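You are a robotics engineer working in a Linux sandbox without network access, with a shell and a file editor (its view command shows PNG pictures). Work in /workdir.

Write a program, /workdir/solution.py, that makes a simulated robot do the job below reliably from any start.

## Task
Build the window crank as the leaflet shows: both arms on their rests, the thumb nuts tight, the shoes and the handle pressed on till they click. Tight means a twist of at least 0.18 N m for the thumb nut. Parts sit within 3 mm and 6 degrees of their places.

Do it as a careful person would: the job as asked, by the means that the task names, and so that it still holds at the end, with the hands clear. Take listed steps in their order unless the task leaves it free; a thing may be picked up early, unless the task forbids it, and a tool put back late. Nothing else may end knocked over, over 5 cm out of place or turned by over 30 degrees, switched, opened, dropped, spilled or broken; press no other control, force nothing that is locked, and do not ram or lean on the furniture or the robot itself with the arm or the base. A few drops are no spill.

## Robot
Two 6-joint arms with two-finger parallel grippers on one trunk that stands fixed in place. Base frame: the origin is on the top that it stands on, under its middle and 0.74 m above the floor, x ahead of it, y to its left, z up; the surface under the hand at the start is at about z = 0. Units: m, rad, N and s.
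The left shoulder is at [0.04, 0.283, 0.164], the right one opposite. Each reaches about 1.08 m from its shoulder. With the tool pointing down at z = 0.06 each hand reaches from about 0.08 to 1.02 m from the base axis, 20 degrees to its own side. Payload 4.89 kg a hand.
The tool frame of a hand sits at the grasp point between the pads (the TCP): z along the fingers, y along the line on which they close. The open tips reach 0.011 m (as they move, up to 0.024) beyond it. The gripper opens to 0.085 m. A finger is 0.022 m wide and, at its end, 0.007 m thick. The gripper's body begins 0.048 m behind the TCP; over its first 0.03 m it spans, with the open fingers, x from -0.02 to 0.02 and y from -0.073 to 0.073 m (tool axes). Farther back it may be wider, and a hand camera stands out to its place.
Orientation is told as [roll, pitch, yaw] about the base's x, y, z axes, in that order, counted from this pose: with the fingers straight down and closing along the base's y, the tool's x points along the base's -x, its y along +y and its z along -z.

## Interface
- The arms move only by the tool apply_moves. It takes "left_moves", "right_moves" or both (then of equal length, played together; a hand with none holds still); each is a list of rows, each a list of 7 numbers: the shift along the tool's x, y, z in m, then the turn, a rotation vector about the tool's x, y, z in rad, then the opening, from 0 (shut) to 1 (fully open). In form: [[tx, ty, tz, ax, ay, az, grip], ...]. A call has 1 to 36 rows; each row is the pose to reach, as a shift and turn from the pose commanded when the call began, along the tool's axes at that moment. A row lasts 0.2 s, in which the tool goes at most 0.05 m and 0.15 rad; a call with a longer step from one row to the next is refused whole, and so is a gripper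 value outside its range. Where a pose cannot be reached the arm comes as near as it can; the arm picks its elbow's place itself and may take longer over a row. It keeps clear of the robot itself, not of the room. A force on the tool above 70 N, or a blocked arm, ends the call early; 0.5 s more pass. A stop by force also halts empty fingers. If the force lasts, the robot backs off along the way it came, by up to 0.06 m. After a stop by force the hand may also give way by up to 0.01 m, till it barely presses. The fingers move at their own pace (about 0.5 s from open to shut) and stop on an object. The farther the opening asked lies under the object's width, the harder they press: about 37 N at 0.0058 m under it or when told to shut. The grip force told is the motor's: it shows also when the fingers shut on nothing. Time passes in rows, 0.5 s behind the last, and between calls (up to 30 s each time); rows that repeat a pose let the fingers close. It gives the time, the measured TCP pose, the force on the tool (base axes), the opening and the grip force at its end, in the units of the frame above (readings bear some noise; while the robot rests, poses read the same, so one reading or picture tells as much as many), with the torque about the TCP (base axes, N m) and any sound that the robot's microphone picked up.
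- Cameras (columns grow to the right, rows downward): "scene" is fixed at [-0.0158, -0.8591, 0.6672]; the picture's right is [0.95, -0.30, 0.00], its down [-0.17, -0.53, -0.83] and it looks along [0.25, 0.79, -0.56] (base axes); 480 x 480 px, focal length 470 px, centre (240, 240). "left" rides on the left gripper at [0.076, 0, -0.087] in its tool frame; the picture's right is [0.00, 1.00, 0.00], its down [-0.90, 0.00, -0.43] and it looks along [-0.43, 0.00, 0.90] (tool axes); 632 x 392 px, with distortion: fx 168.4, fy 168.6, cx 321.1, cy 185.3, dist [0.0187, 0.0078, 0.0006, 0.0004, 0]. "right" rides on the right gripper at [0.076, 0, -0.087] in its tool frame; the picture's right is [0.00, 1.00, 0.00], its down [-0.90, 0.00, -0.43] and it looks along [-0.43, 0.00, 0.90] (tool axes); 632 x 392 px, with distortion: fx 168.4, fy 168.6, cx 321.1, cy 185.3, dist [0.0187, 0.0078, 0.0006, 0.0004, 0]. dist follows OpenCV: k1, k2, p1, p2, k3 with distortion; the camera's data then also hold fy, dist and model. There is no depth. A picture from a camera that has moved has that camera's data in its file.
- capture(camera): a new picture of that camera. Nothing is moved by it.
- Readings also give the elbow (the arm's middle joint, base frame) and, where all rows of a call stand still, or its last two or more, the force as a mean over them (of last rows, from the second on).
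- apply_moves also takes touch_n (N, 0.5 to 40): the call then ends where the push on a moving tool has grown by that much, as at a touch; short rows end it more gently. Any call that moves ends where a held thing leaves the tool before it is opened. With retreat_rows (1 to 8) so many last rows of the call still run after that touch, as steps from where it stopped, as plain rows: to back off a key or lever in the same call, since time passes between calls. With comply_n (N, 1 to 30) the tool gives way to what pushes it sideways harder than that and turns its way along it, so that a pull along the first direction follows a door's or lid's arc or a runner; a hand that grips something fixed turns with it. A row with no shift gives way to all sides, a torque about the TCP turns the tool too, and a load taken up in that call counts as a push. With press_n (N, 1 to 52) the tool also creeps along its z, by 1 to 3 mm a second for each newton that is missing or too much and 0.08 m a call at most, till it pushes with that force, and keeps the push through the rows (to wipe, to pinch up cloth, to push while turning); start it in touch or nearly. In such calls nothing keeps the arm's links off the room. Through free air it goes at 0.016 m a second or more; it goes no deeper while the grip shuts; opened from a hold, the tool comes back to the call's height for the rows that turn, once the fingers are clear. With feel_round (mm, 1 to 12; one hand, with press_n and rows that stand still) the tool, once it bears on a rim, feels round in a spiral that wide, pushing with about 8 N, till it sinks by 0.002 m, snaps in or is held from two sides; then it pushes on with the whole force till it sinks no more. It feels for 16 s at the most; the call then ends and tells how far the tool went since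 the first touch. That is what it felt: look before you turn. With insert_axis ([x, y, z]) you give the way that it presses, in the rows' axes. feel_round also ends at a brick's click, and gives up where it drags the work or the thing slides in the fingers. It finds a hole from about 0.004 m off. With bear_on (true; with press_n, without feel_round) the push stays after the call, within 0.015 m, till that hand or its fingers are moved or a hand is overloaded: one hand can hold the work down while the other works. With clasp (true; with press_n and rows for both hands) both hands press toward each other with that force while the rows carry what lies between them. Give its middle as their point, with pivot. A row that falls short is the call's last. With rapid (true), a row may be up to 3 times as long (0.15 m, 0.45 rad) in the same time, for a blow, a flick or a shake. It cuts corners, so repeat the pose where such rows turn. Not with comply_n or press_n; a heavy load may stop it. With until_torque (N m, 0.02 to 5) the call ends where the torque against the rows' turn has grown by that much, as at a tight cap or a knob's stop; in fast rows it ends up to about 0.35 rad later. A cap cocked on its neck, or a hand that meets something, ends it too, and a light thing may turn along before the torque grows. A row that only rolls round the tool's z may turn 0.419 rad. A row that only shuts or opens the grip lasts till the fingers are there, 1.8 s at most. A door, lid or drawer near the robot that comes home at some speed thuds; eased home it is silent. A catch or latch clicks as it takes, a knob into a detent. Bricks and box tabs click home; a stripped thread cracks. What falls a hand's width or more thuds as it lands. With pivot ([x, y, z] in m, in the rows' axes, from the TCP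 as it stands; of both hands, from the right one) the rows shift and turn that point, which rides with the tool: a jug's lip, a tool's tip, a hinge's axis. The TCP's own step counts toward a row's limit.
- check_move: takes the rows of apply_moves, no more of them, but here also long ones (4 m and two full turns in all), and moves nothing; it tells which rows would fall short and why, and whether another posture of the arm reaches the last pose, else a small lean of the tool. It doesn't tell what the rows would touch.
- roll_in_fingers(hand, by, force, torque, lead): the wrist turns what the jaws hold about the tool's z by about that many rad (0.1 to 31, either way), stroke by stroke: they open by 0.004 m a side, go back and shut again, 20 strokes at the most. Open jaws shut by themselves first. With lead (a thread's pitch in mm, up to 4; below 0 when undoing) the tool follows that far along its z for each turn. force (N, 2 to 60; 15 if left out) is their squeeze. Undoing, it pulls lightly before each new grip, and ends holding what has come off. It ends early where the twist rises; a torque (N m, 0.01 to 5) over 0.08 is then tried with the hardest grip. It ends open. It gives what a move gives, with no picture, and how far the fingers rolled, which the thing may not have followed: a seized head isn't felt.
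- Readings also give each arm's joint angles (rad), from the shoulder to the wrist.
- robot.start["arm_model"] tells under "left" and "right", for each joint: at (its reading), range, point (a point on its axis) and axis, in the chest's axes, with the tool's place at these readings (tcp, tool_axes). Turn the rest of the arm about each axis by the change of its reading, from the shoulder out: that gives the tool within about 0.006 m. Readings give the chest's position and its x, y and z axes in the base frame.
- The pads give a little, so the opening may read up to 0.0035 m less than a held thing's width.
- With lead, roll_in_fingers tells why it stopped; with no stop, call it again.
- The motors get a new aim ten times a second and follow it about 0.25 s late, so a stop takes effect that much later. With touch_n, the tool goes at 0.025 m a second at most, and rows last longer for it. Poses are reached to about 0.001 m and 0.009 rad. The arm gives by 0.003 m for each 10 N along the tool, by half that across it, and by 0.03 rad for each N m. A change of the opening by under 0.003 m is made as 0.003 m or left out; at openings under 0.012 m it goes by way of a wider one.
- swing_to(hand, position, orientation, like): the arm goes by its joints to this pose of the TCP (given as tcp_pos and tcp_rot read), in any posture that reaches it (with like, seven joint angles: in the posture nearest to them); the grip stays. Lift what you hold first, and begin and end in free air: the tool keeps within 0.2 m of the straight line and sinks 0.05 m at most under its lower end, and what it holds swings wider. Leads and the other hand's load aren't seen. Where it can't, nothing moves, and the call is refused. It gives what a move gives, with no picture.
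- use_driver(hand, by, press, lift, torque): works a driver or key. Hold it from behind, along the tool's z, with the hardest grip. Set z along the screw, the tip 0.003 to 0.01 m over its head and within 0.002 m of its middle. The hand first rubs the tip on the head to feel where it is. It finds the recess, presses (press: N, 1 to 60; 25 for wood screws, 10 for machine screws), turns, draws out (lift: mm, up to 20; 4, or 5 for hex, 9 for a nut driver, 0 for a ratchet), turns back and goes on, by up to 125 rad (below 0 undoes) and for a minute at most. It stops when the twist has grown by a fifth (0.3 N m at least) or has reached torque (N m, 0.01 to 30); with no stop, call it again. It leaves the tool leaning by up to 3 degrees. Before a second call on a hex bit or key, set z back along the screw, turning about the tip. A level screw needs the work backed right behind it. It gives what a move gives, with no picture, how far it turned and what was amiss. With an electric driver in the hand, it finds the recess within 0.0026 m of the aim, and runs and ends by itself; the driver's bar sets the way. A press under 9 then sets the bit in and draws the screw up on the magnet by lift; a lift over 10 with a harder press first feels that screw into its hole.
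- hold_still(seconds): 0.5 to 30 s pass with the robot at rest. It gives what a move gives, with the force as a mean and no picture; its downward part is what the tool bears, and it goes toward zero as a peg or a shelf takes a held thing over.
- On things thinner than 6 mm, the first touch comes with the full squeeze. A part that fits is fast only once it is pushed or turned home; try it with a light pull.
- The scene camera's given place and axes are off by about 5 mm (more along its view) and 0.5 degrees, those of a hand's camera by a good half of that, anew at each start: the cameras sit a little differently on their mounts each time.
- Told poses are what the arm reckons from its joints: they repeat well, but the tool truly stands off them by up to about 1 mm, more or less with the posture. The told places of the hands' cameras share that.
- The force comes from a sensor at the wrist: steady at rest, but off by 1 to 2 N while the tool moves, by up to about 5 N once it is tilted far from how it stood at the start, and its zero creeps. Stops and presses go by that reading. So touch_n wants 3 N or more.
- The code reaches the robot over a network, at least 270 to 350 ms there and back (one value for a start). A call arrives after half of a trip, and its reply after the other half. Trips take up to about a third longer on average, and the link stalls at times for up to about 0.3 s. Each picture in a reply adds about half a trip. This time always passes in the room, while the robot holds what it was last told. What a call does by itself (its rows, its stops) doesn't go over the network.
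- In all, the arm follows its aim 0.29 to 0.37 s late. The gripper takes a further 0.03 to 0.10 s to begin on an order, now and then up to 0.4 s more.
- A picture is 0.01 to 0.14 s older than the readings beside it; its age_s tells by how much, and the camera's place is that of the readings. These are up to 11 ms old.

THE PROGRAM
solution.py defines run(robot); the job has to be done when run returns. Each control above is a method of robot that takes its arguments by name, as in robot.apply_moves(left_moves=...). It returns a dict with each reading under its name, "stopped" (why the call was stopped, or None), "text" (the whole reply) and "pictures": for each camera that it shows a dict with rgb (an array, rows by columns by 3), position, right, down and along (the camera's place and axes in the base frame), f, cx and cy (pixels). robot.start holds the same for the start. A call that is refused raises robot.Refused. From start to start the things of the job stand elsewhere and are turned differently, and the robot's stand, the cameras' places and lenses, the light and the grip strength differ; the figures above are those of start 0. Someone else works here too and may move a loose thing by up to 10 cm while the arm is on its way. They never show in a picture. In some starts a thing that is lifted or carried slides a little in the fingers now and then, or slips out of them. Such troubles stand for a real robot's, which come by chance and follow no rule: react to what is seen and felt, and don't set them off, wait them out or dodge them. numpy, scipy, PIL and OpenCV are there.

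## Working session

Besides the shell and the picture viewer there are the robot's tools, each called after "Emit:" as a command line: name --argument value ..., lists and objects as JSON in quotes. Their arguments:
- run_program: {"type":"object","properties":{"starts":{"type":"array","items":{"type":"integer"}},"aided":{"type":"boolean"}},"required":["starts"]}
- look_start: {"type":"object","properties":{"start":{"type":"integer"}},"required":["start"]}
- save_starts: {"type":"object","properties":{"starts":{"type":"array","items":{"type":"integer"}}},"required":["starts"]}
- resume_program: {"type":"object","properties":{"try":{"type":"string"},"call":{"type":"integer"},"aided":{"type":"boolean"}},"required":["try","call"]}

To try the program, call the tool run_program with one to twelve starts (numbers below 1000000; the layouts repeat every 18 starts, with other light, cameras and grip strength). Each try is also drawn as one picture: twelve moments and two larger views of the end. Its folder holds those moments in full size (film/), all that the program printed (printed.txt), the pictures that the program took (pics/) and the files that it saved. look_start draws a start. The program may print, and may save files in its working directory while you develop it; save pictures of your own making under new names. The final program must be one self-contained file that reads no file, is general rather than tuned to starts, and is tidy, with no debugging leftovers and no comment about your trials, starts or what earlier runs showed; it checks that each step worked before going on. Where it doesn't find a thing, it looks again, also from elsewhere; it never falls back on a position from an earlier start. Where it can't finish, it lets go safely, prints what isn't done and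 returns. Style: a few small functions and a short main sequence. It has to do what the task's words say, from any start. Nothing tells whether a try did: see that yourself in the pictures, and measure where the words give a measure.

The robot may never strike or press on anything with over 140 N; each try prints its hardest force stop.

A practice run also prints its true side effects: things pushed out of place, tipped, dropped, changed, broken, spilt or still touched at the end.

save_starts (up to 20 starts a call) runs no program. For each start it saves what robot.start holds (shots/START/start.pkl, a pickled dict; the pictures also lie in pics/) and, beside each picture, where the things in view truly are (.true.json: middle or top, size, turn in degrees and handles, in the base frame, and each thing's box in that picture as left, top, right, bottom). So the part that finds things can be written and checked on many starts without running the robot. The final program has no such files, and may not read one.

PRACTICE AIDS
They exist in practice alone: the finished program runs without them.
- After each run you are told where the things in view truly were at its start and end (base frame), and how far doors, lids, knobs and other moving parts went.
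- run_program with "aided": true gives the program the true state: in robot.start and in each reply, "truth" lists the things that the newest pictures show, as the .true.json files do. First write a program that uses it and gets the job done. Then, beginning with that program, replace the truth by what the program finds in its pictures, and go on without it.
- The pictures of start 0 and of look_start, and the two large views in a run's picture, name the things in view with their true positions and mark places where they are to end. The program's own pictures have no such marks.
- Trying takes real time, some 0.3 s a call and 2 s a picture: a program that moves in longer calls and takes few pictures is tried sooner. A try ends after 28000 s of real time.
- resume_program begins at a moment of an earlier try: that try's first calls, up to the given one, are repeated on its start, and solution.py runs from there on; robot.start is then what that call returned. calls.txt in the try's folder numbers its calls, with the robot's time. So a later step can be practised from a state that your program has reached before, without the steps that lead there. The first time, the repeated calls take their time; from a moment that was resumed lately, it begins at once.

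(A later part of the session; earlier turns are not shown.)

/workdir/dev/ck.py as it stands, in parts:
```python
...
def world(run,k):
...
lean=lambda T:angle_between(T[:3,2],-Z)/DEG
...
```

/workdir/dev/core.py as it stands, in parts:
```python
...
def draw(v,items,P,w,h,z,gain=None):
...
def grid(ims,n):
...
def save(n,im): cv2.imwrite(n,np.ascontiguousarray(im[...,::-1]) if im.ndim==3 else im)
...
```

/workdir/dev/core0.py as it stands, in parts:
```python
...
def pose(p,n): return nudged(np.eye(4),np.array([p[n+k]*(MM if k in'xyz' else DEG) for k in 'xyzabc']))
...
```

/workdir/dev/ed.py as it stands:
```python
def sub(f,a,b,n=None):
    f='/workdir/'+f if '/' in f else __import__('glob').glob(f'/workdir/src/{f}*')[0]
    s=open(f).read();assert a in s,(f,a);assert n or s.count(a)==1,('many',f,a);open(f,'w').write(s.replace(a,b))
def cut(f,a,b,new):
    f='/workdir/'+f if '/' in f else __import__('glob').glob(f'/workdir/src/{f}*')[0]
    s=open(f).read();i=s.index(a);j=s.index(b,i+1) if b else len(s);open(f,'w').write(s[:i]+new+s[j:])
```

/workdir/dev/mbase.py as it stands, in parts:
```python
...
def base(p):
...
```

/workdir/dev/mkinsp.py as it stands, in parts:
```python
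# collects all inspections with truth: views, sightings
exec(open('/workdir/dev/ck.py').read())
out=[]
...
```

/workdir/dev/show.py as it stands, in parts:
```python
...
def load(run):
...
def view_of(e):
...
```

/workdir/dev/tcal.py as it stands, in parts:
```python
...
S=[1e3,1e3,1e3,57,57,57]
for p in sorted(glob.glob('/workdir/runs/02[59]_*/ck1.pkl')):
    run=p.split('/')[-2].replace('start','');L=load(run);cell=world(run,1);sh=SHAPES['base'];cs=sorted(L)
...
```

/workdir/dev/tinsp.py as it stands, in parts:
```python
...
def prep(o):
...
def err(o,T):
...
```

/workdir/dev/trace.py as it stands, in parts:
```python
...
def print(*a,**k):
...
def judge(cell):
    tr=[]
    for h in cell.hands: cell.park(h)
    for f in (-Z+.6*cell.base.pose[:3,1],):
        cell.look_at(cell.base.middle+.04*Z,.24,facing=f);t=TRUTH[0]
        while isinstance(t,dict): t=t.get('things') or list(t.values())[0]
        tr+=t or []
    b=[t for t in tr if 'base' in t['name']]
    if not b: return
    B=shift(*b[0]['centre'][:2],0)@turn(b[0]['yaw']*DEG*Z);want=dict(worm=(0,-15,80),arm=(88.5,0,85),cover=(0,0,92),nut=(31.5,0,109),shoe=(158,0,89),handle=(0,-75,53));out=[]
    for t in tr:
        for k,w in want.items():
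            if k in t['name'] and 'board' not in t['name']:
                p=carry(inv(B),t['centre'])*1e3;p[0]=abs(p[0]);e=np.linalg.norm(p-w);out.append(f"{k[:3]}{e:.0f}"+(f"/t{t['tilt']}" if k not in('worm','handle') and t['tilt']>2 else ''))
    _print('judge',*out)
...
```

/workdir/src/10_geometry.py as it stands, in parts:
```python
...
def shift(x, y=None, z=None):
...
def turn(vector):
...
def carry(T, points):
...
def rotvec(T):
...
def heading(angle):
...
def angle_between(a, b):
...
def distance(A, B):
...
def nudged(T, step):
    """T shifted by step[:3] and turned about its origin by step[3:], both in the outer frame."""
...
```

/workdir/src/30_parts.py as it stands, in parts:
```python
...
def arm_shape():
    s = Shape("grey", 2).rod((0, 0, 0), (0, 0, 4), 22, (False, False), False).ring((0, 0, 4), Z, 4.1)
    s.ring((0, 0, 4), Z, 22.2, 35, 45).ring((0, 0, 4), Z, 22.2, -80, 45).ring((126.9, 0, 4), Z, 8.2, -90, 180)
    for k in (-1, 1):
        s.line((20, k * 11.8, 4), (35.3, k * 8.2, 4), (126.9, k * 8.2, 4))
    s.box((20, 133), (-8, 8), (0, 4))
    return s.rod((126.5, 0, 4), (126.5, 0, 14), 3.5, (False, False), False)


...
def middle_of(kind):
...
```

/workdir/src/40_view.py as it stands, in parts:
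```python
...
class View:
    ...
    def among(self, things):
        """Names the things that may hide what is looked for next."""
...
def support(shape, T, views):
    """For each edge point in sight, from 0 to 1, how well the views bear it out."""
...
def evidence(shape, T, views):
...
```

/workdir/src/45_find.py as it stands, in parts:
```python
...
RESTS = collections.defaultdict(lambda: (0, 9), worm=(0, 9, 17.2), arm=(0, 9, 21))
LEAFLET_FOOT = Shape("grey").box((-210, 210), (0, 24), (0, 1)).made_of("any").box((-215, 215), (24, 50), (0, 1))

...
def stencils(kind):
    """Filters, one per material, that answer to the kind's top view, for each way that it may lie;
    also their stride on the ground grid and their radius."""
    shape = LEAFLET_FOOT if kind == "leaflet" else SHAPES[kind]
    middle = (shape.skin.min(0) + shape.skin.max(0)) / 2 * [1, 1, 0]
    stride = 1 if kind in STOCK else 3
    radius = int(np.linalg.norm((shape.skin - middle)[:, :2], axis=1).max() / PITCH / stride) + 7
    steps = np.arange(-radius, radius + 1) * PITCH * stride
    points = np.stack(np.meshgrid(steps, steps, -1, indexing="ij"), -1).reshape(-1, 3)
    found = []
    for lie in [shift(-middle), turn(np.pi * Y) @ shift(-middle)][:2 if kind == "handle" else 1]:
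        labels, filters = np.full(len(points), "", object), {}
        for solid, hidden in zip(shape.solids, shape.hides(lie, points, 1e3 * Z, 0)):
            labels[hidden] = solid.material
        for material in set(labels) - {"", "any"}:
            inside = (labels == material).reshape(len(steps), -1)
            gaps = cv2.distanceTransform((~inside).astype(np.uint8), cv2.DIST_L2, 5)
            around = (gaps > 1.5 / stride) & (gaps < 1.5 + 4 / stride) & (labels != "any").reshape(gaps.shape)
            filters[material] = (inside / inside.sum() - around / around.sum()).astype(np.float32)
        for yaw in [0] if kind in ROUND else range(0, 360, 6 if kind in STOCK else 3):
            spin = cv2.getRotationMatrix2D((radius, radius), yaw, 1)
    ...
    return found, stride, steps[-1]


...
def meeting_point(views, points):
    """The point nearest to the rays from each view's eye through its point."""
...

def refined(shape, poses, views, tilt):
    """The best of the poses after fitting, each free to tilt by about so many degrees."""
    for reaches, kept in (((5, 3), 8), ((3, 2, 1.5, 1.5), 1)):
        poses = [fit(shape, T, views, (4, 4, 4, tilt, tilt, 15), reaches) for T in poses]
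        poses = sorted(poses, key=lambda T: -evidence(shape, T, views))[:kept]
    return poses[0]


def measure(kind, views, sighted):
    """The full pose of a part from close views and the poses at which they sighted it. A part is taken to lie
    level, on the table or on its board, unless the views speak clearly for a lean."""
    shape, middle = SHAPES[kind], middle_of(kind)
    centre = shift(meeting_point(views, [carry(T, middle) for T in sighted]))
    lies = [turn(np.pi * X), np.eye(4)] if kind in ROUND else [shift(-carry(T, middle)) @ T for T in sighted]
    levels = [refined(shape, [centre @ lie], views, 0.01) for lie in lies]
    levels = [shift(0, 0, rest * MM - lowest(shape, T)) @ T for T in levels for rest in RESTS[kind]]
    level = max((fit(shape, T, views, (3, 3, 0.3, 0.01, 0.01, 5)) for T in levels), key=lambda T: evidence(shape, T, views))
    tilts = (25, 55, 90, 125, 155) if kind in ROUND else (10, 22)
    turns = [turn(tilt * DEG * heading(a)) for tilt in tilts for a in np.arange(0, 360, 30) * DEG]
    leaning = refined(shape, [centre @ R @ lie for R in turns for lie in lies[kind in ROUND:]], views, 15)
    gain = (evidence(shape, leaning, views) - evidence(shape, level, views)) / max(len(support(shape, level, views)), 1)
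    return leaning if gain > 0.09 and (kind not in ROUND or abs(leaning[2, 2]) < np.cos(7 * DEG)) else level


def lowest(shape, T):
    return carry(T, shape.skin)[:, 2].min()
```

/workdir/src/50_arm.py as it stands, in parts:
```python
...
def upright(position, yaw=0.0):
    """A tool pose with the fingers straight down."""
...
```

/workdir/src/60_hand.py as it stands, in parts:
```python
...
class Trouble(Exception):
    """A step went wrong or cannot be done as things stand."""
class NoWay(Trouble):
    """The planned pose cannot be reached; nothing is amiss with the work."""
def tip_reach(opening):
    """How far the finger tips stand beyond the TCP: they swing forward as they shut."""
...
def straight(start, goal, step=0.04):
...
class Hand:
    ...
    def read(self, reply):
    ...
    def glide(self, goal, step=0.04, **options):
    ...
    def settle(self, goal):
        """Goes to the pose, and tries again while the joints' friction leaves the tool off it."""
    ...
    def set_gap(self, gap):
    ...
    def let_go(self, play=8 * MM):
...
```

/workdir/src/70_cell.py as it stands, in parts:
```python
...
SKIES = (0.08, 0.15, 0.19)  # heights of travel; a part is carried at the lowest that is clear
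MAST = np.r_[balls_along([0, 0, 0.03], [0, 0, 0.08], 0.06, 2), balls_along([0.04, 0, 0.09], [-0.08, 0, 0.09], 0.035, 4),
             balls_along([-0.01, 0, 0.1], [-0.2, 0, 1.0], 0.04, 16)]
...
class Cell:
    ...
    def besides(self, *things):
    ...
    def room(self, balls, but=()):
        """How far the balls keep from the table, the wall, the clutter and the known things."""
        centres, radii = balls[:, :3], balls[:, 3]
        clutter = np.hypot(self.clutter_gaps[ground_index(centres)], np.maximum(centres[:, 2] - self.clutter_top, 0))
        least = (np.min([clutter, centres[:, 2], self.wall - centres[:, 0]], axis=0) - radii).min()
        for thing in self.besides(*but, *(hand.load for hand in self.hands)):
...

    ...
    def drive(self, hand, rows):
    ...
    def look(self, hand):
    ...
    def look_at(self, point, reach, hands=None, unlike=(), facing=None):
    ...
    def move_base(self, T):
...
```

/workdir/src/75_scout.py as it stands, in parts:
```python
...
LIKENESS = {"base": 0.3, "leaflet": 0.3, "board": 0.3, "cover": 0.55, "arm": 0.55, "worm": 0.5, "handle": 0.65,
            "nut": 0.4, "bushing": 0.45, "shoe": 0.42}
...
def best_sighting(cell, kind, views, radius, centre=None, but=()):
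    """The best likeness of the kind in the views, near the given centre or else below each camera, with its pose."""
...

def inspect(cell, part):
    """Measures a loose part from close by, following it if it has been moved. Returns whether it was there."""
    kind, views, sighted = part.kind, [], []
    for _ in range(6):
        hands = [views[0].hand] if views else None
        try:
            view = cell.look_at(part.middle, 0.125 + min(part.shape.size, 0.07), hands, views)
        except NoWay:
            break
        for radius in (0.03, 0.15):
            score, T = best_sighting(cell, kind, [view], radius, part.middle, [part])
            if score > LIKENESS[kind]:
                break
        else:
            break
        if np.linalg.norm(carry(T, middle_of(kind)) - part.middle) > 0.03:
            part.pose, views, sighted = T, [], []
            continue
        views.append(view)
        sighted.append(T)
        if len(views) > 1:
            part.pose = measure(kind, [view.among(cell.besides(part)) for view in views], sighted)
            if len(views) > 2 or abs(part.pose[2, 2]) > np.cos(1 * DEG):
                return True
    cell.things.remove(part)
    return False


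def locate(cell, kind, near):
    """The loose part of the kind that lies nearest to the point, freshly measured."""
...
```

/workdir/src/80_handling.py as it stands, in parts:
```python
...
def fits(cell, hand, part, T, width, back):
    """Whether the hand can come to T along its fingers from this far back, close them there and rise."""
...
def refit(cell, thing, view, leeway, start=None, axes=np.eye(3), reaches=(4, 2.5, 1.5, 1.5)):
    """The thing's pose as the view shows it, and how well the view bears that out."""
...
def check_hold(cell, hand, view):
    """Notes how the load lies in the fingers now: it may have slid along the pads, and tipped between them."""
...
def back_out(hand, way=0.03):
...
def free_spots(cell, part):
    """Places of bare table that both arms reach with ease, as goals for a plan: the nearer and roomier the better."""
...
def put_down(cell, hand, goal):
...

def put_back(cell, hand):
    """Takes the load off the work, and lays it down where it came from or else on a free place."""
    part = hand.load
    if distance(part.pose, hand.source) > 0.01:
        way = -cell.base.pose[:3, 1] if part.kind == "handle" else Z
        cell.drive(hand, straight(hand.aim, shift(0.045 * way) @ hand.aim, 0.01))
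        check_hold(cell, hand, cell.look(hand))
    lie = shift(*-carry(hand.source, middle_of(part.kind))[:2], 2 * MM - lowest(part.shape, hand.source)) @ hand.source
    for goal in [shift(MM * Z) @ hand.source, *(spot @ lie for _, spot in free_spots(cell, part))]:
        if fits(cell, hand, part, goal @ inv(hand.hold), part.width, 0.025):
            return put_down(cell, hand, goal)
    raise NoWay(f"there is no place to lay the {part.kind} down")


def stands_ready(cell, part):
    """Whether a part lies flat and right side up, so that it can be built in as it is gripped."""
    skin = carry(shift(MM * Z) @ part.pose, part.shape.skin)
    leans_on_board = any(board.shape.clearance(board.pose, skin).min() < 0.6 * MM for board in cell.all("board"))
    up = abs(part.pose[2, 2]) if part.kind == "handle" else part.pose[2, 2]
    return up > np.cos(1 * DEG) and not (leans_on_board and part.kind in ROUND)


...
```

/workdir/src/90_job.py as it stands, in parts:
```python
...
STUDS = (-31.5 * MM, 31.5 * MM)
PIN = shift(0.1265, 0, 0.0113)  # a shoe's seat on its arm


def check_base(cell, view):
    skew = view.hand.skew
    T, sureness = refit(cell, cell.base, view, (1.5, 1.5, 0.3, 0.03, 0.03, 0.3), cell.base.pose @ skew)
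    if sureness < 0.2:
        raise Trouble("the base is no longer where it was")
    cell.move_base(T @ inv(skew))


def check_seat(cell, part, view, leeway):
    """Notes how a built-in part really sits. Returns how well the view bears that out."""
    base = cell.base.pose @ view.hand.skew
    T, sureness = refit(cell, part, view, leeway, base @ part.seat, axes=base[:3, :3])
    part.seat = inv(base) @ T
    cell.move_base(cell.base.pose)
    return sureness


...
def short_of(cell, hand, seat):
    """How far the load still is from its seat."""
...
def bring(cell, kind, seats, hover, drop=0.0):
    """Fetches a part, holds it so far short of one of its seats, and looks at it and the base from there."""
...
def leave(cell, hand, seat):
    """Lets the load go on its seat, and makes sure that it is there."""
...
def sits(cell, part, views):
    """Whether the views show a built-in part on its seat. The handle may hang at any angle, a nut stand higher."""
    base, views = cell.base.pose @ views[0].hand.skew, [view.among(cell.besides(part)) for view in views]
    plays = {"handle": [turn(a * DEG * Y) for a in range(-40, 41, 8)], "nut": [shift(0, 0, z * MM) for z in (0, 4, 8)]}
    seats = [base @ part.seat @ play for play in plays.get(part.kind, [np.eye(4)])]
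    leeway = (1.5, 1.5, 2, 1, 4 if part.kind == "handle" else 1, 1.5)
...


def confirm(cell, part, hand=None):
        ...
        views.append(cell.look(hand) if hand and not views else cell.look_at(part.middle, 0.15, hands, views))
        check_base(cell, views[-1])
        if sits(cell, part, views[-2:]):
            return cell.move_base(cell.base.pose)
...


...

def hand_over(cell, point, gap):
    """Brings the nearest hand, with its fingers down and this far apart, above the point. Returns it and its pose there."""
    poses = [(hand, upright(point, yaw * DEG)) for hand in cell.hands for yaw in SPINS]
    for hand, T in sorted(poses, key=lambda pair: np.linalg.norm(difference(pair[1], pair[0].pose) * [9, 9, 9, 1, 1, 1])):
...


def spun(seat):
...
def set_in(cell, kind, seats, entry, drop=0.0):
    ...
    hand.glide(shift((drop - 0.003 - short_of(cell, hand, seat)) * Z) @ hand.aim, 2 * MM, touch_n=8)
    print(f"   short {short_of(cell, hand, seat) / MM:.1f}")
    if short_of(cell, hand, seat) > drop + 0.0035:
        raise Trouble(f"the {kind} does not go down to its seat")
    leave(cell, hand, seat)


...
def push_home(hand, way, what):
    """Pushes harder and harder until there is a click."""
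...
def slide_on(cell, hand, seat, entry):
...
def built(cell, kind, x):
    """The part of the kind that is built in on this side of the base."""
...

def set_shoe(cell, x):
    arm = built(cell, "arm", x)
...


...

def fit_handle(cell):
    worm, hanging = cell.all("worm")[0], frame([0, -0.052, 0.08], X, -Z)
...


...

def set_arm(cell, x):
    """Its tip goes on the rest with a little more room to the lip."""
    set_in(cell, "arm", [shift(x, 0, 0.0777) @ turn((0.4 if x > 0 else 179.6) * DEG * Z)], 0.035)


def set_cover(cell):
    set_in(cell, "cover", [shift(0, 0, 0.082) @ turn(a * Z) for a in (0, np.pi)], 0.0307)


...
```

View /workdir/runs/031_start82/now.png

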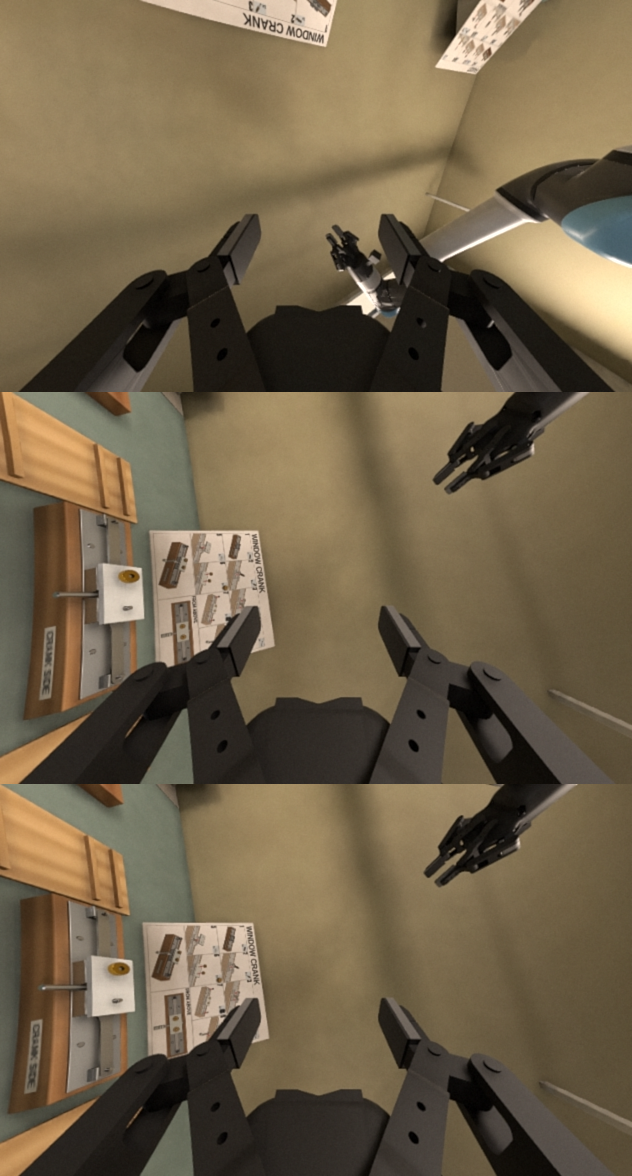

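```bash
cd /workdir && python3 - <<'E'
exec(open('dev/ed.py').read())
# ceiling
sub('70','''MAST = np.r_[''','''CEILING = 0.96  # a lamp hangs over the bench
MAST = np.r_[''')
sub('70','''        """How far the balls keep from the table, the wall, the clutter and the known things."""''','''        """How far the balls keep from the table, the wall, the lamp, the clutter and the known things."""''')
sub('70','''np.min([clutter, centres[:, 2], self.wall - centres[:, 0]], axis=0)''','''np.min([clutter, centres[:, 2], CEILING - centres[:, 2], self.wall - centres[:, 0]], axis=0)''')
# pin
sub('30','s.rod((126.5, 0, 4), (126.5, 0, 14)','s.rod((125, 0, 4), (125, 0, 14)')
sub('90','PIN = shift(0.1265,','PIN = shift(0.125,')
sub('dev/trace.py','shoe=(158,0,89)','shoe=(156.7,0,89)')
# lies
sub('45','''LEAFLET_FOOT =''','''# The handle lies on either side, or is propped up on its socket or its knob.
HANDLE_LIES = [np.eye(4), turn(np.pi * Y), turn(17.5 * DEG * Y) @ turn(-90 * DEG * X), turn(-23.5 * DEG * Y) @ turn(90 * DEG * X)]
LEAFLET_FOOT =''')
sub('45','''    for lie in [shift(-middle), turn(np.pi * Y) @ shift(-middle)][:2 if kind == "handle" else 1]:''','''    for lie in np.array(HANDLE_LIES if kind == "handle" else [np.eye(4)]) @ shift(-middle):''')
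cut('45','def refined(','def lowest','''def refined(shape, poses, views, tilt):
    """The best of the poses after fitting, each free to tilt by about so many degrees."""
    for reaches, kept in (((5,), 30), ((3,), 8), ((3, 2, 1.5, 1.5), 1)):
        poses = [fit(shape, T, views, (4, 4, 4, tilt, tilt, 15), reaches) for T in poses]
        poses = sorted(poses, key=lambda T: -evidence(shape, T, views))[:kept]
    return poses[0]


def resting(kind, poses):
    """The poses, set down on each of the heights on which the kind can lie."""
    return [shift(0, 0, rest * MM - lowest(SHAPES[kind], T)) @ T for T in poses for rest in RESTS[kind]]


def measure(kind, views, sighted):
    """The full pose of a part from close views and the poses at which they sighted it. A part is taken to lie
    level, on the table or on its board, unless the views speak clearly for a lean."""
    shape, middle = SHAPES[kind], middle_of(kind)
    centre = shift(meeting_point(views, [carry(T, middle) for T in sighted]))
    lies = [turn(np.pi * X), np.eye(4)] if kind in ROUND else [shift(-carry(T, middle)) @ T for T in sighted]
    levels = resting(kind, [refined(shape, [centre @ lie, *resting(kind, [centre @ lie])], views, 0.01) for lie in lies])
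    level = max((fit(shape, T, views, (3, 3, 0.3, 0.01, 0.01, 5)) for T in levels), key=lambda T: evidence(shape, T, views))
    tilts = (25, 55, 90, 125, 155) if kind in ROUND else (10, 22)
    turns = [turn(tilt * DEG * heading(a)) for tilt in tilts for a in np.arange(0, 360, 30) * DEG]
    leans = [centre @ R @ lie for R in turns for lie in lies[kind in ROUND:]]
    leaning = refined(shape, resting(kind, leans), views, 15)
    gain = (evidence(shape, leaning, views) - evidence(shape, level, views)) / max(len(support(shape, level, views)), 1)
    return leaning if gain > 0.09 and (kind not in ROUND or abs(leaning[2, 2]) < np.cos(7 * DEG)) else level


''')
cut('75','def inspect(cell, part):','def locate','''def inspect(cell, part):
    """Measures a loose part from close by, following it if it has been moved. Returns whether it was there."""
    kind, looks, views, sighted = part.kind, [], [], []
    for _ in range(7):
        try:
            looks.append(cell.look_at(part.middle, 0.125 + min(part.shape.size, 0.07), [view.hand for view in views[:1]], looks))
        except NoWay:
            break
        found = (best_sighting(cell, kind, looks[-1:], radius, part.middle, [part]) for radius in (0.03, 0.15))
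        T = next((T for score, T in found if score > LIKENESS[kind]), None)
        if T is not None and np.linalg.norm(carry(T, middle_of(kind)) - part.middle) > 0.03:
            part.pose, looks, views, sighted = T, [], [], []
        elif T is not None:
            views.append(looks[-1].among(cell.besides(part)))
            sighted.append(T)
            part.pose = measure(kind, views, sighted) if len(views) > 1 else part.pose
        if len(views) > (1 if abs(part.pose[2, 2]) > np.cos(1 * DEG) else 2) or len(looks) > 2 * len(views) + 1:
            break
    if len(views) < 2:
        cell.things.remove(part)
    return len(views) > 1


''')
E
sed -n '/^def inspect/,/^def locate/p' src/75_scout.py | head -30; cat > /tmp/m.py <<'E'
__name__='x';exec(open('/workdir/dev/tinsp.py').read())
for i,o in enumerate(D):
    if i%2!=int(sys.argv[1]) or i==174: continue
    e0,d0=err(o,o['T']);flat=o['truth']['tilt'] in((90,) if o['kind'] in('worm','handle') else (0,))
    if flat and i%10>1: continue
    views,sighted=prep(o);t=time.time()
    if any(s is None for s in sighted): continue
    T=measure(o['kind'],views,sighted);e,d=err(o,T)
    if max(e,e0)>4 or max(d,d0)>2.5: print(i,o['run'],o['kind'],o['truth']['tilt'],f"old e{e0:.0f} d{d0:.1f} new e{e:.0f} d{d:.1f} s{support(SHAPES[o['kind']],T,views).mean():.2f} {time.time()-t:.0f}s")
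E
./py /tmp/m.py 0 > /tmp/o0 2>&1 & ./py /tmp/m.py 1 >/tmp/o1 2>&1; wait; sort -n /tmp/o0 /tmp/o1
```

```text
def inspect(cell, part):
    """Measures a loose part from close by, following it if it has been moved. Returns whether it was there."""
    kind, looks, views, sighted = part.kind, [], [], []
    for _ in range(7):
        try:
            looks.append(cell.look_at(part.middle, 0.125 + min(part.shape.size, 0.07), [view.hand for view in views[:1]], looks))
        except NoWay:
            break
        found = (best_sighting(cell, kind, looks[-1:], radius, part.middle, [part]) for radius in (0.03, 0.15))
        T = next((T for score, T in found if score > LIKENESS[kind]), None)
        if T is not None and np.linalg.norm(carry(T, middle_of(kind)) - part.middle) > 0.03:
            part.pose, looks, views, sighted = T, [], [], []
        elif T is not None:
            views.append(looks[-1].among(cell.besides(part)))
            sighted.append(T)
            part.pose = measure(kind, views, sighted) if len(views) > 1 else part.pose
        if len(views) > (1 if abs(part.pose[2, 2]) > np.cos(1 * DEG) else 2) or len(looks) > 2 * len(views) + 1:
            break
    if len(views) < 2:
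        cell.things.remove(part)
    return len(views) > 1


def locate(cell, kind, near):
40 023_56 arm 0 old e0 d2.6 new e0 d2.6 s0.86 2s
56 023_57 shoe 86 old e7 d1.3 new e6 d1.3 s0.61 2s
58 023_57 shoe 86 old e1 d0.3 new e7 d0.8 s0.53 3s
72 023_58 nut 180 old e180 d1.1 new e0 d1.1 s0.50 3s
113 025_60 shoe 86 old e62 d0.9 new e6 d0.9 s0.62 2s
114 025_60 shoe 86 old e1 d0.6 new e8 d0.8 s0.63 2s
189 025_69 shoe 38 old e6 d0.8 new e6 d0.7 s0.50 2s
221 029_82 bushing 90 old e1 d6.8 new e4 d1.2 s0.52 2s
253 029_84 nut 90 old e90 d6.2 new e1 d0.9 s0.59 3s
254 029_84 nut 90 old e90 d5.7 new e1 d0.3 s0.43 3s
255 029_84 nut 90 old e90 d5.6 new e90 d5.8 s0.28 3s
256 029_84 nut 90 old e90 d5.7 new e0 d0.8 s0.51 3s
257 029_84 nut 90 old e90 d5.7 new e1 d1.4 s0.49 3s
282 029_85 handle 17 old e73 d17.1 new e0 d0.4 s0.54 2s
283 029_85 handle 17 old e73 d8.0 new e3 d1.3 s0.38 2s
284 029_85 handle 17 old e73 d8.3 new e0 d0.7 s0.54 3s
285 029_85 handle 17 old e73 d8.0 new e1 d9.2 s0.35 3s
286 029_85 handle 17 old e73 d8.0 new e0 d2.9 s0.36 3s
299 029_86 shoe 86 old e0 d0.4 new e7 d0.3 s0.53 2s
310 029_87 cover 0 old e0 d4.8 new e0 d4.8 s0.57 3s
311 029_87 nut 0 old e0 d3.7 new e0 d3.7 s0.37 2s
```

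```bash
cd /workdir && cat > /tmp/m.py <<'E'
__name__='x';exec(open('/workdir/dev/tinsp.py').read())
ims=[]
for i,o in enumerate(D):
    if (o['kind']=='shoe' and 60<o['truth']['tilt']<120) or i in(255,283,285,286):
        views,sighted=prep(o);sh=SHAPES[o['kind']];T=measure(o['kind'],views,sighted)
        F=fit(sh,T@turn(np.pi*X),views,(3,3,3,10,10,10))
        print(i,o['run'],o['kind'],o['truth']['tilt'],f"new t{angle_between(T[:3,2],Z)/DEG:.0f} old t{angle_between(o['T'][:3,2],Z)/DEG:.0f} between{angle_between(T[:3,2],o['T'][:3,2])/DEG:.0f} ev{evidence(sh,T,views):.0f} flip{evidence(sh,F,views):.0f}")
        w=44 if o['kind'] in ROUND else 130
        ims+=[draw(v,it,o['truth']['centre'],w,w,200/w,2.5 if o['kind']=='shoe' else None) for v,it in((views[0],[]),(views[1],[]),(views[1],[(sh,T)]))]
save('/tmp/a.png',grid(ims,6))
E
./py /tmp/m.py
```

```text
56 023_57 shoe 86 new t92 old t93 between1 ev61 flip59
58 023_57 shoe 86 new t93 old t87 between180 ev38 flip36
113 025_60 shoe 86 new t92 old t24 between77 ev57 flip18
114 025_60 shoe 86 new t94 old t85 between179 ev52 flip46
130 025_61 shoe 86 new t84 old t85 between1 ev21 flip-4
211 029_79 shoe 90 new t91 old t91 between1 ev30 flip19
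255 029_84 nut 90 new t0 old t0 between0 ev-22 flip-35
277 029_85 shoe 86 new t86 old t86 between0 ev43 flip31
283 029_85 handle 17 new t100 old t0 between100 ev12 flip-100
285 029_85 handle 17 new t92 old t0 between92 ev1 flip-79
286 029_85 handle 17 new t91 old t0 between91 ev4 flip-92
299 029_86 shoe 86 new t93 old t86 between179 ev44 flip42
```

View /tmp/a.png

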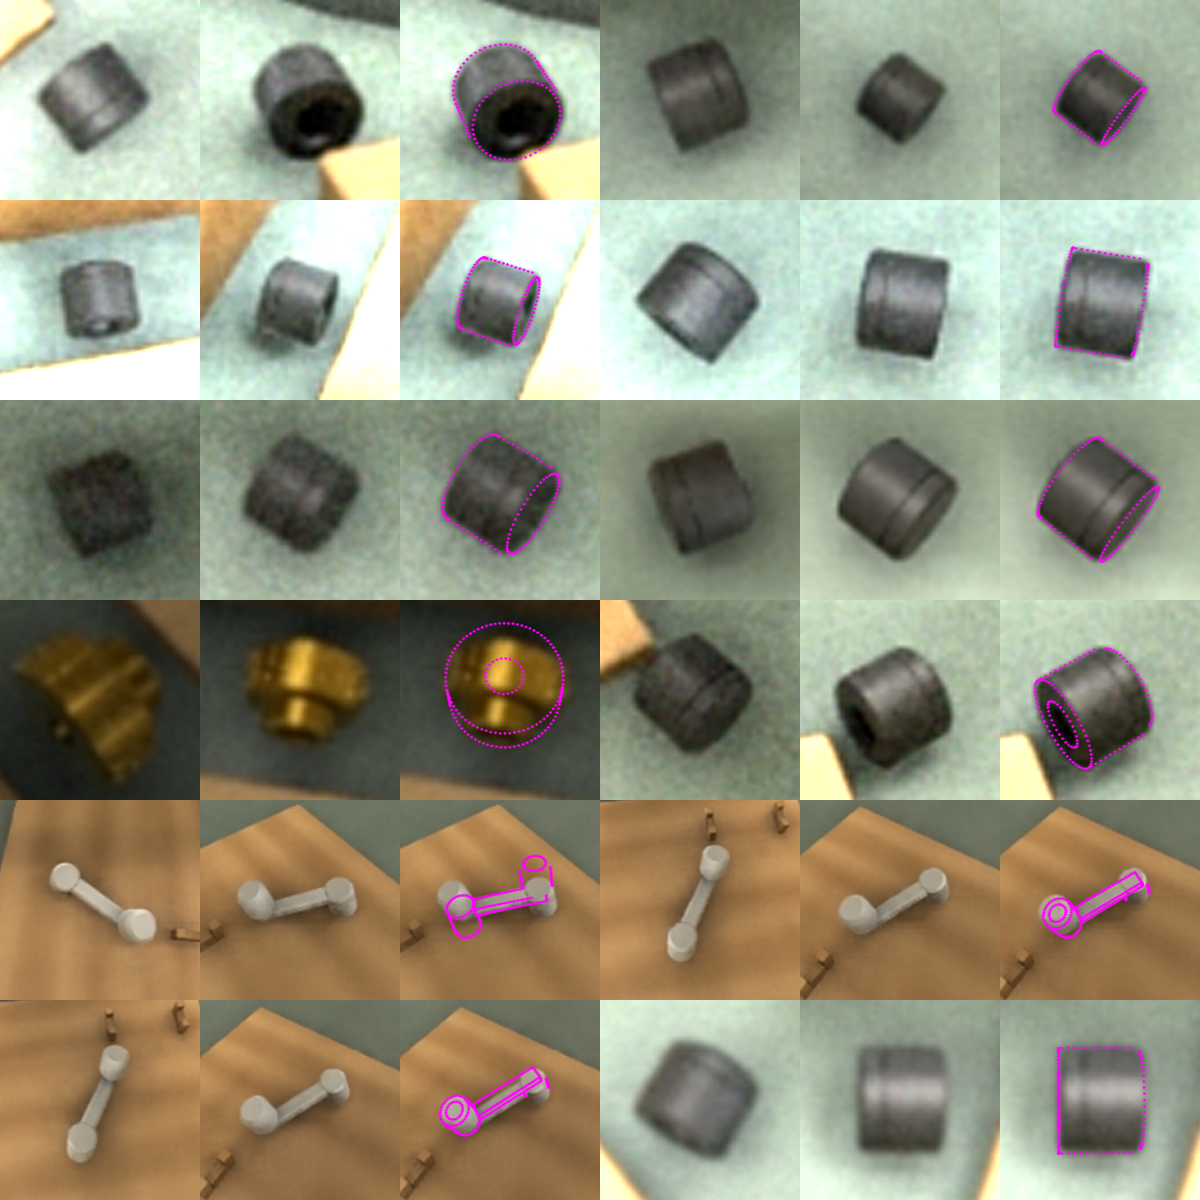

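```bash
cd /workdir && python3 - <<'E'
exec(open('dev/ed.py').read())
cut('45','def measure(','def lowest','''def measure(kind, views, sighted):
    """The full pose of a part from close views and the poses at which they sighted it. A part is taken to lie
    level, on the table or on its board, unless the views speak clearly for a lean."""
    shape, middle = SHAPES[kind], middle_of(kind)
    centre = shift(meeting_point(views, [carry(T, middle) for T in sighted]))
    spins = [0] if kind in ROUND else [np.arctan2(T[1, 0], T[0, 0]) + a for T in sighted for a in (0, np.pi)]
    levels = [[centre @ turn(spin * Z) @ lie @ shift(-middle) for spin in spins] for lie in LIES[kind]]
    levels = resting(kind, [refined(shape, resting(kind, poses), views, 0.01) for poses in levels])
    level = max((fit(shape, T, views, (3, 3, 0.3, 0.01, 0.01, 5)) for T in levels), key=lambda T: evidence(shape, T, views))
    tilts = (25, 55, 90, 125, 155) if kind in ROUND else (10, 22)
    turns = [turn(tilt * DEG * heading(a)) for tilt in tilts for a in np.arange(0, 360, 30) * DEG]
    lies = [np.eye(4)] if kind in ROUND else [shift(-carry(T, middle)) @ T for T in (level, sighted[0])]
    leaning = refined(shape, resting(kind, [centre @ R @ lie for R in turns for lie in lies]), views, 15)
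    gain = (evidence(shape, leaning, views) - evidence(shape, level, views)) / max(len(support(shape, level, views)), 1)
    return leaning if gain > 0.09 and (kind not in ROUND or abs(leaning[2, 2]) < np.cos(7 * DEG)) else level


''')
cut('45','# The handle lies on either','LEAFLET_FOOT =','''# The ways in which each kind can lie there: either side up, and the handle also propped on its socket or its knob.
LIES = collections.defaultdict(lambda: [np.eye(4), turn(np.pi * X)], worm=[np.eye(4)], arm=[np.eye(4)], cover=[np.eye(4)])
LIES["handle"] += [turn(17.5 * DEG * Y) @ turn(-90 * DEG * X), turn(-23.5 * DEG * Y) @ turn(90 * DEG * X)]
''')
sub('45','np.array(HANDLE_LIES if kind == "handle" else [np.eye(4)]) @ shift(-middle)','np.array(LIES[kind][:4 if kind == "handle" else 1]) @ shift(-middle)')
sub('75','''            part.pose = measure(kind, views, sighted) if len(views) > 1 else part.pose
        if len(views) > (1 if abs(part.pose[2, 2]) > np.cos(1 * DEG) else 2) or len(looks) > 2 * len(views) + 1:
            break''','''            if len(views) > 1:
                part.pose = measure(kind, views, sighted)
                plain = abs(part.pose[2, 2]) > np.cos(1 * DEG) and support(part.shape, part.pose, views).mean() > 0.4
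                if plain or len(views) > 2:
                    break
        elif len(looks) > 2 * len(views) + 1:
            break''')
E
cat > /tmp/m.py <<'E'
__name__='x';exec(open('/workdir/dev/tinsp.py').read())
sups=collections.defaultdict(list)
for i,o in enumerate(D):
    if i%2!=int(sys.argv[1]) or i==174: continue
    e0,d0=err(o,o['T']);flat=o['truth']['tilt'] in((90,) if o['kind'] in('worm','handle') else (0,))
    if flat and i%6>1: continue
    views,sighted=prep(o);t=time.time()
    if any(s is None for s in sighted): continue
    T=measure(o['kind'],views,sighted);e,d=err(o,T);s=support(SHAPES[o['kind']],T,views).mean();sups[o['kind']].append(s)
    if max(e,e0)>8 or max(d,d0)>2.5: print(i,o['run'],o['kind'],o['truth']['tilt'],f"old e{e0:.0f} d{d0:.1f} new e{e:.0f} d{d:.1f} s{s:.2f} {time.time()-t:.0f}s")
print(999,{k:np.percentile(v,[0,20,50]).round(2).tolist() for k,v in sups.items()})
E
./py /tmp/m.py 0 > /tmp/o0 2>&1 & ./py /tmp/m.py 1 >/tmp/o1 2>&1; wait; sort -n /tmp/o0 /tmp/o1
```

```text
72 023_58 nut 180 old e180 d1.1 new e0 d1.1 s0.50 2s
113 025_60 shoe 86 old e62 d0.9 new e6 d0.9 s0.62 2s
114 025_60 shoe 86 old e1 d0.6 new e8 d0.8 s0.63 2s
221 029_82 bushing 90 old e1 d6.8 new e4 d1.2 s0.52 2s
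253 029_84 nut 90 old e90 d6.2 new e1 d0.9 s0.59 3s
254 029_84 nut 90 old e90 d5.7 new e1 d0.3 s0.43 3s
255 029_84 nut 90 old e90 d5.6 new e90 d5.8 s0.28 3s
256 029_84 nut 90 old e90 d5.7 new e0 d0.8 s0.51 3s
257 029_84 nut 90 old e90 d5.7 new e1 d1.4 s0.49 3s
282 029_85 handle 17 old e73 d17.1 new e0 d0.4 s0.54 4s
283 029_85 handle 17 old e73 d8.0 new e0 d0.6 s0.57 4s
284 029_85 handle 17 old e73 d8.3 new e0 d0.7 s0.54 4s
285 029_85 handle 17 old e73 d8.0 new e0 d0.3 s0.53 4s
286 029_85 handle 17 old e73 d8.0 new e0 d0.3 s0.54 4s
313 029_87 nut 0 old e0 d4.3 new e0 d4.4 s0.41 2s
999 {'bushing': [0.52, 0.59, 0.71], 'cover': [0.69, 0.79, 0.81], 'shoe': [0.45, 0.5, 0.52], 'handle': [0.53, 0.56, 0.57], 'nut': [0.28, 0.52, 0.64], 'arm': [0.81, 0.85, 0.87], 'worm': [0.34, 0.36, 0.39]}
999 {'worm': [0.32, 0.34, 0.38], 'bushing': [0.53, 0.66, 0.7], 'cover': [0.76, 0.82, 0.86], 'shoe': [0.45, 0.49, 0.52], 'handle': [0.52, 0.53, 0.54], 'nut': [0.43, 0.53, 0.6], 'arm': [0.8, 0.82, 0.85]}
```

```bash
cd /workdir && python3 - <<'E'
exec(open('dev/ed.py').read())
cut('90','def check_base(','def check_seat','''def check_base(cell, view):
    """Follows the base if it has been nudged. Returns whether the view shows it at its place."""
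    skew = view.hand.skew
    T, sureness = refit(cell, cell.base, view, (1.5, 1.5, 0.3, 0.03, 0.03, 0.3), cell.base.pose @ skew)
    if sureness > 0.2:
        cell.move_base(T @ inv(skew))
    return sureness > 0.2


''')
sub('90','''    check_base(cell, view)
    check_hold(cell, hand, view)''','''    if not check_base(cell, view):
        raise Trouble("the base is no longer where it was")
    check_hold(cell, hand, view)''')
sub('90','''        check_base(cell, views[-1])
        if sits(cell, part, views[-2:]):''','''        if check_base(cell, views[-1]) and sits(cell, part, views[-2:]):''')
sub('90','''    """Notes how a built-in part really sits. Returns how well the view bears that out."""''','''    """Notes how a built-in part really sits."""''')
sub('90','''    T, sureness = refit(cell, part, view, leeway, base @ part.seat, axes=base[:3, :3])
    part.seat = inv(base) @ T
    cell.move_base(cell.base.pose)
    return sureness
''','''    part.seat = inv(base) @ refit(cell, part, view, leeway, base @ part.seat, axes=base[:3, :3])[0]
    cell.move_base(cell.base.pose)
''')
sub('90','''PIN = shift(0.125, 0, 0.0113)  # a shoe's seat on its arm
''','''PIN = shift(0.125, 0, 0.0113)  # a shoe's seat on its arm
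# How a part may stand off its seat: the handle hangs at some angle, a nut stands higher, a shoe swings with its arm.
PLAYS = {"handle": [turn(a * DEG * Y) for a in range(-40, 41, 8)],
         "nut": [shift(0, 0, z * MM) for z in (-2, 0, 4, 8)],
         "shoe": [shift(0, y * MM, 2 * MM) for y in (0, -2, 2, -4, 4)]}
''')
sub('90','''    """Whether the views show a built-in part on its seat. The handle may hang at any angle, a nut stand higher."""''','''    """Whether the views show a built-in part on its seat."""''')
sub('90','''    plays = {"handle": [turn(a * DEG * Y) for a in range(-40, 41, 8)], "nut": [shift(0, 0, z * MM) for z in (0, 4, 8)]}
''','')
sub('90','plays.get(part.kind','PLAYS.get(part.kind')
sub('90','''def hand_over(cell, point, gap):''','''def hand_over(cell, point, gap, spins=SPINS):''')
sub('90','''    poses = [(hand, upright(point, yaw * DEG)) for hand in cell.hands for yaw in SPINS]''','''    poses = [(hand, upright(point, rotvec(cell.base.pose)[2] + spin * DEG)) for hand in cell.hands for spin in spins]''')
sub('90','''    print(f"   short {short_of(cell, hand, seat) / MM:.1f}")
''','''    print(f"   short {short_of(cell, hand, seat) / MM:.1f}")
    if short_of(cell, hand, seat) > drop + 0.0035:
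        check_hold(cell, hand, cell.look(hand))
''')
cut('90','def set_shoe(','def fit_handle','''def pin_of(cell, x, view):
    """The seat of the shoe on this side, as the view shows its arm."""
    arm = built(cell, "arm", x)
    check_seat(cell, arm, view, (0.4, 0.4, 0.3, 0.05, 0.05, 1.5))
    return arm.seat @ PIN


def set_shoe(cell, x):
    hand, seat, view = bring(cell, "shoe", spun(built(cell, "arm", x).seat @ PIN), 0.025)
    pin = pin_of(cell, x, view)
    seat[:3, 3] = pin[:3, 3]
    slide_on(cell, hand, seat, 0.011)
    leave(cell, hand, pin)


def straighten(cell, x):
    """Draws an arm that has swung aside back to the middle of its rest, by shutting the fingers across its shoe."""
    shoe, place = built(cell, "shoe", x), arm_seat(x) @ PIN
    for _ in range(3):
        view = cell.look_at(shoe.middle, 0.15)
        if check_base(cell, view):
            shoe.seat = pin_of(cell, x, view) @ shift(0, 0, 2 * MM)
            cell.move_base(cell.base.pose)
            print(f"   pin {shoe.seat[:3, 3] / MM}")
            if abs(shoe.seat[1, 3] - place[1, 3]) < 1.2 * MM:
                return
            hand, T = hand_over(cell, carry(cell.base.pose @ place, tip_reach(0.018) * Z), 0.04, (0, 180, -20, 20, 160, 200))
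            hand.settle(shift(0.012 * Z) @ T)
            if not hand.glide(T, 3 * MM, touch_n=5):
                hand.set_gap(0.013)
            hand.set_gap(0.04)
            back_out(hand)
    raise Trouble("the arm does not lie straight on its rest")


def press_shoe(cell, x):
    """Presses the shoe down with the shut fingers' tips."""
    shoe = built(cell, "shoe", x)
    straighten(cell, x)
    if not shoe.clicked:
        hand, T = hand_over(cell, shoe.middle + (0.008 + tip_reach(0)) * Z, 0.0)
        hand.heard = ""
        hand.glide(shift(0.003 * Z) @ T)
        hand.glide(shift(-0.006 * Z) @ T, 2 * MM, touch_n=5)
        push_home(hand, -Z, "shoe")
        shoe.clicked = True
        back_out(hand)
        straighten(cell, x)


''')
cut('90','def set_arm(','def set_cover','''def set_arm(cell, x):
    set_in(cell, "arm", [arm_seat(x)], 0.035)


''')
sub('90','''def check_base(cell, view):''','''def arm_seat(x):
    """An arm's tip lies on its rest, with a little more room to the lip."""
    return shift(x, 0, 0.0777) @ turn((0.25 if x > 0 else 179.75) * DEG * Z)


def check_base(cell, view):''')
cut('80','def put_back(','def stands_ready','''def put_back(cell, hand):
    """Takes the load off the work and lays it down: a small part in the open, where it shows best, and any other
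    where it came from."""
    part = hand.load
    if distance(part.pose, hand.source) < 0.01:
        hand.let_go()
        return back_out(hand)
    way = -cell.base.pose[:3, 1] if part.kind == "handle" else Z
    cell.drive(hand, straight(hand.aim, shift(0.045 * way) @ hand.aim, 0.01))
    check_hold(cell, hand, cell.look(hand))
    lie = shift(*-carry(hand.source, middle_of(part.kind))[:2], 2 * MM - lowest(part.shape, hand.source)) @ hand.source
    spots, source = [spot @ lie for _, spot in free_spots(cell, part)], [shift(MM * Z) @ hand.source]
    for goal in spots + source if part.kind in ROUND else source + spots:
        if fits(cell, hand, part, goal @ inv(hand.hold), part.width, 0.025):
            return put_down(cell, hand, goal)
    raise NoWay(f"there is no place to lay the {part.kind} down")


''')
E
./mk; cat > /tmp/m.py <<'E'
exec(open('/workdir/dev/ck.py').read())
for p in sorted(glob.glob('/workdir/runs/02[59]_*/ck1.pkl')):
    run=p.split('/')[-2].replace('start','');L=load(run);cell=world(run,1);k1=pickle.load(open(p,'rb'))['calls']
    cs=[c for c in sorted(L) if c<=k1 and .17<L[c]['pose'][2,3]<.26 and np.linalg.norm(L[c]['pose'][:2,3]-cell.base.pose[:2,3])>.1][-4:]
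    h=cell.all('handle');cell.things=[t for t in cell.things if t.kind not in('nut','bushing','shoe')]
    print(run,[f"{best_sighting(cell,'handle',[view_of(L[c])],.22)[0]:.2f}" for c in cs],f"{best_sighting(cell,'handle',[view_of(L[c]) for c in cs],.22,None,h)[0]:.2f}",end=' ')
    T=best_sighting(cell,'handle',[view_of(L[c]) for c in cs],.22,None,h)[1];print(f"{angle_between(T[:3,2],Z)/DEG:.0f}")
E
./py /tmp/m.py
```

```text
RESUME=None
STOP=99
025_60 ['0.39', '0.41', '0.56', '0.24'] 0.94 0
025_61 ['0.21', '0.41', '0.23', '0.24'] 0.94 0
025_62 ['0.38', '0.48', '0.22', '0.24'] 0.91 0
025_63 ['0.23', '0.25', '0.15', '0.42'] 0.94 0
025_64 ['0.23', '0.24', '0.41', '0.46'] 0.94 0
025_65 ['0.42', '0.46', '0.23', '0.24'] 0.91 0
025_66 ['0.20', '0.31', '0.45', '0.24'] 0.96 0
025_68 ['0.45', '0.45', '0.23', '0.24'] 0.96 0
025_69 ['0.42', '0.46', '0.23', '0.23'] 0.92 0
025_70 ['0.19', '0.50', '0.42', '0.24'] 0.90 0
029_79 ['0.21', '0.41', '0.23', '0.25'] 0.95 0
029_80 ['0.30', '0.51', '0.22', '0.24'] 0.93 0
029_82 ['0.33', '0.36', '0.23', '0.24'] 0.94 0
029_83 ['0.33', '0.43', '0.23', '0.25'] 0.93 0
029_84 ['0.35', '0.23', '0.24', '0.35'] 0.95 0
029_85 ['0.43', '0.37', '0.25', '0.22'] 0.91 0
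029_86 ['0.44', '0.48', '0.23', '0.25'] 0.95 0
029_87 ['0.35', '0.44', '0.27', '0.24'] 0.92 0
029_88 ['0.19', '0.48', '0.23', '0.24'] 0.94 0
029_89 ['0.27', '0.40', '0.23', '0.24'] 0.97 0
```

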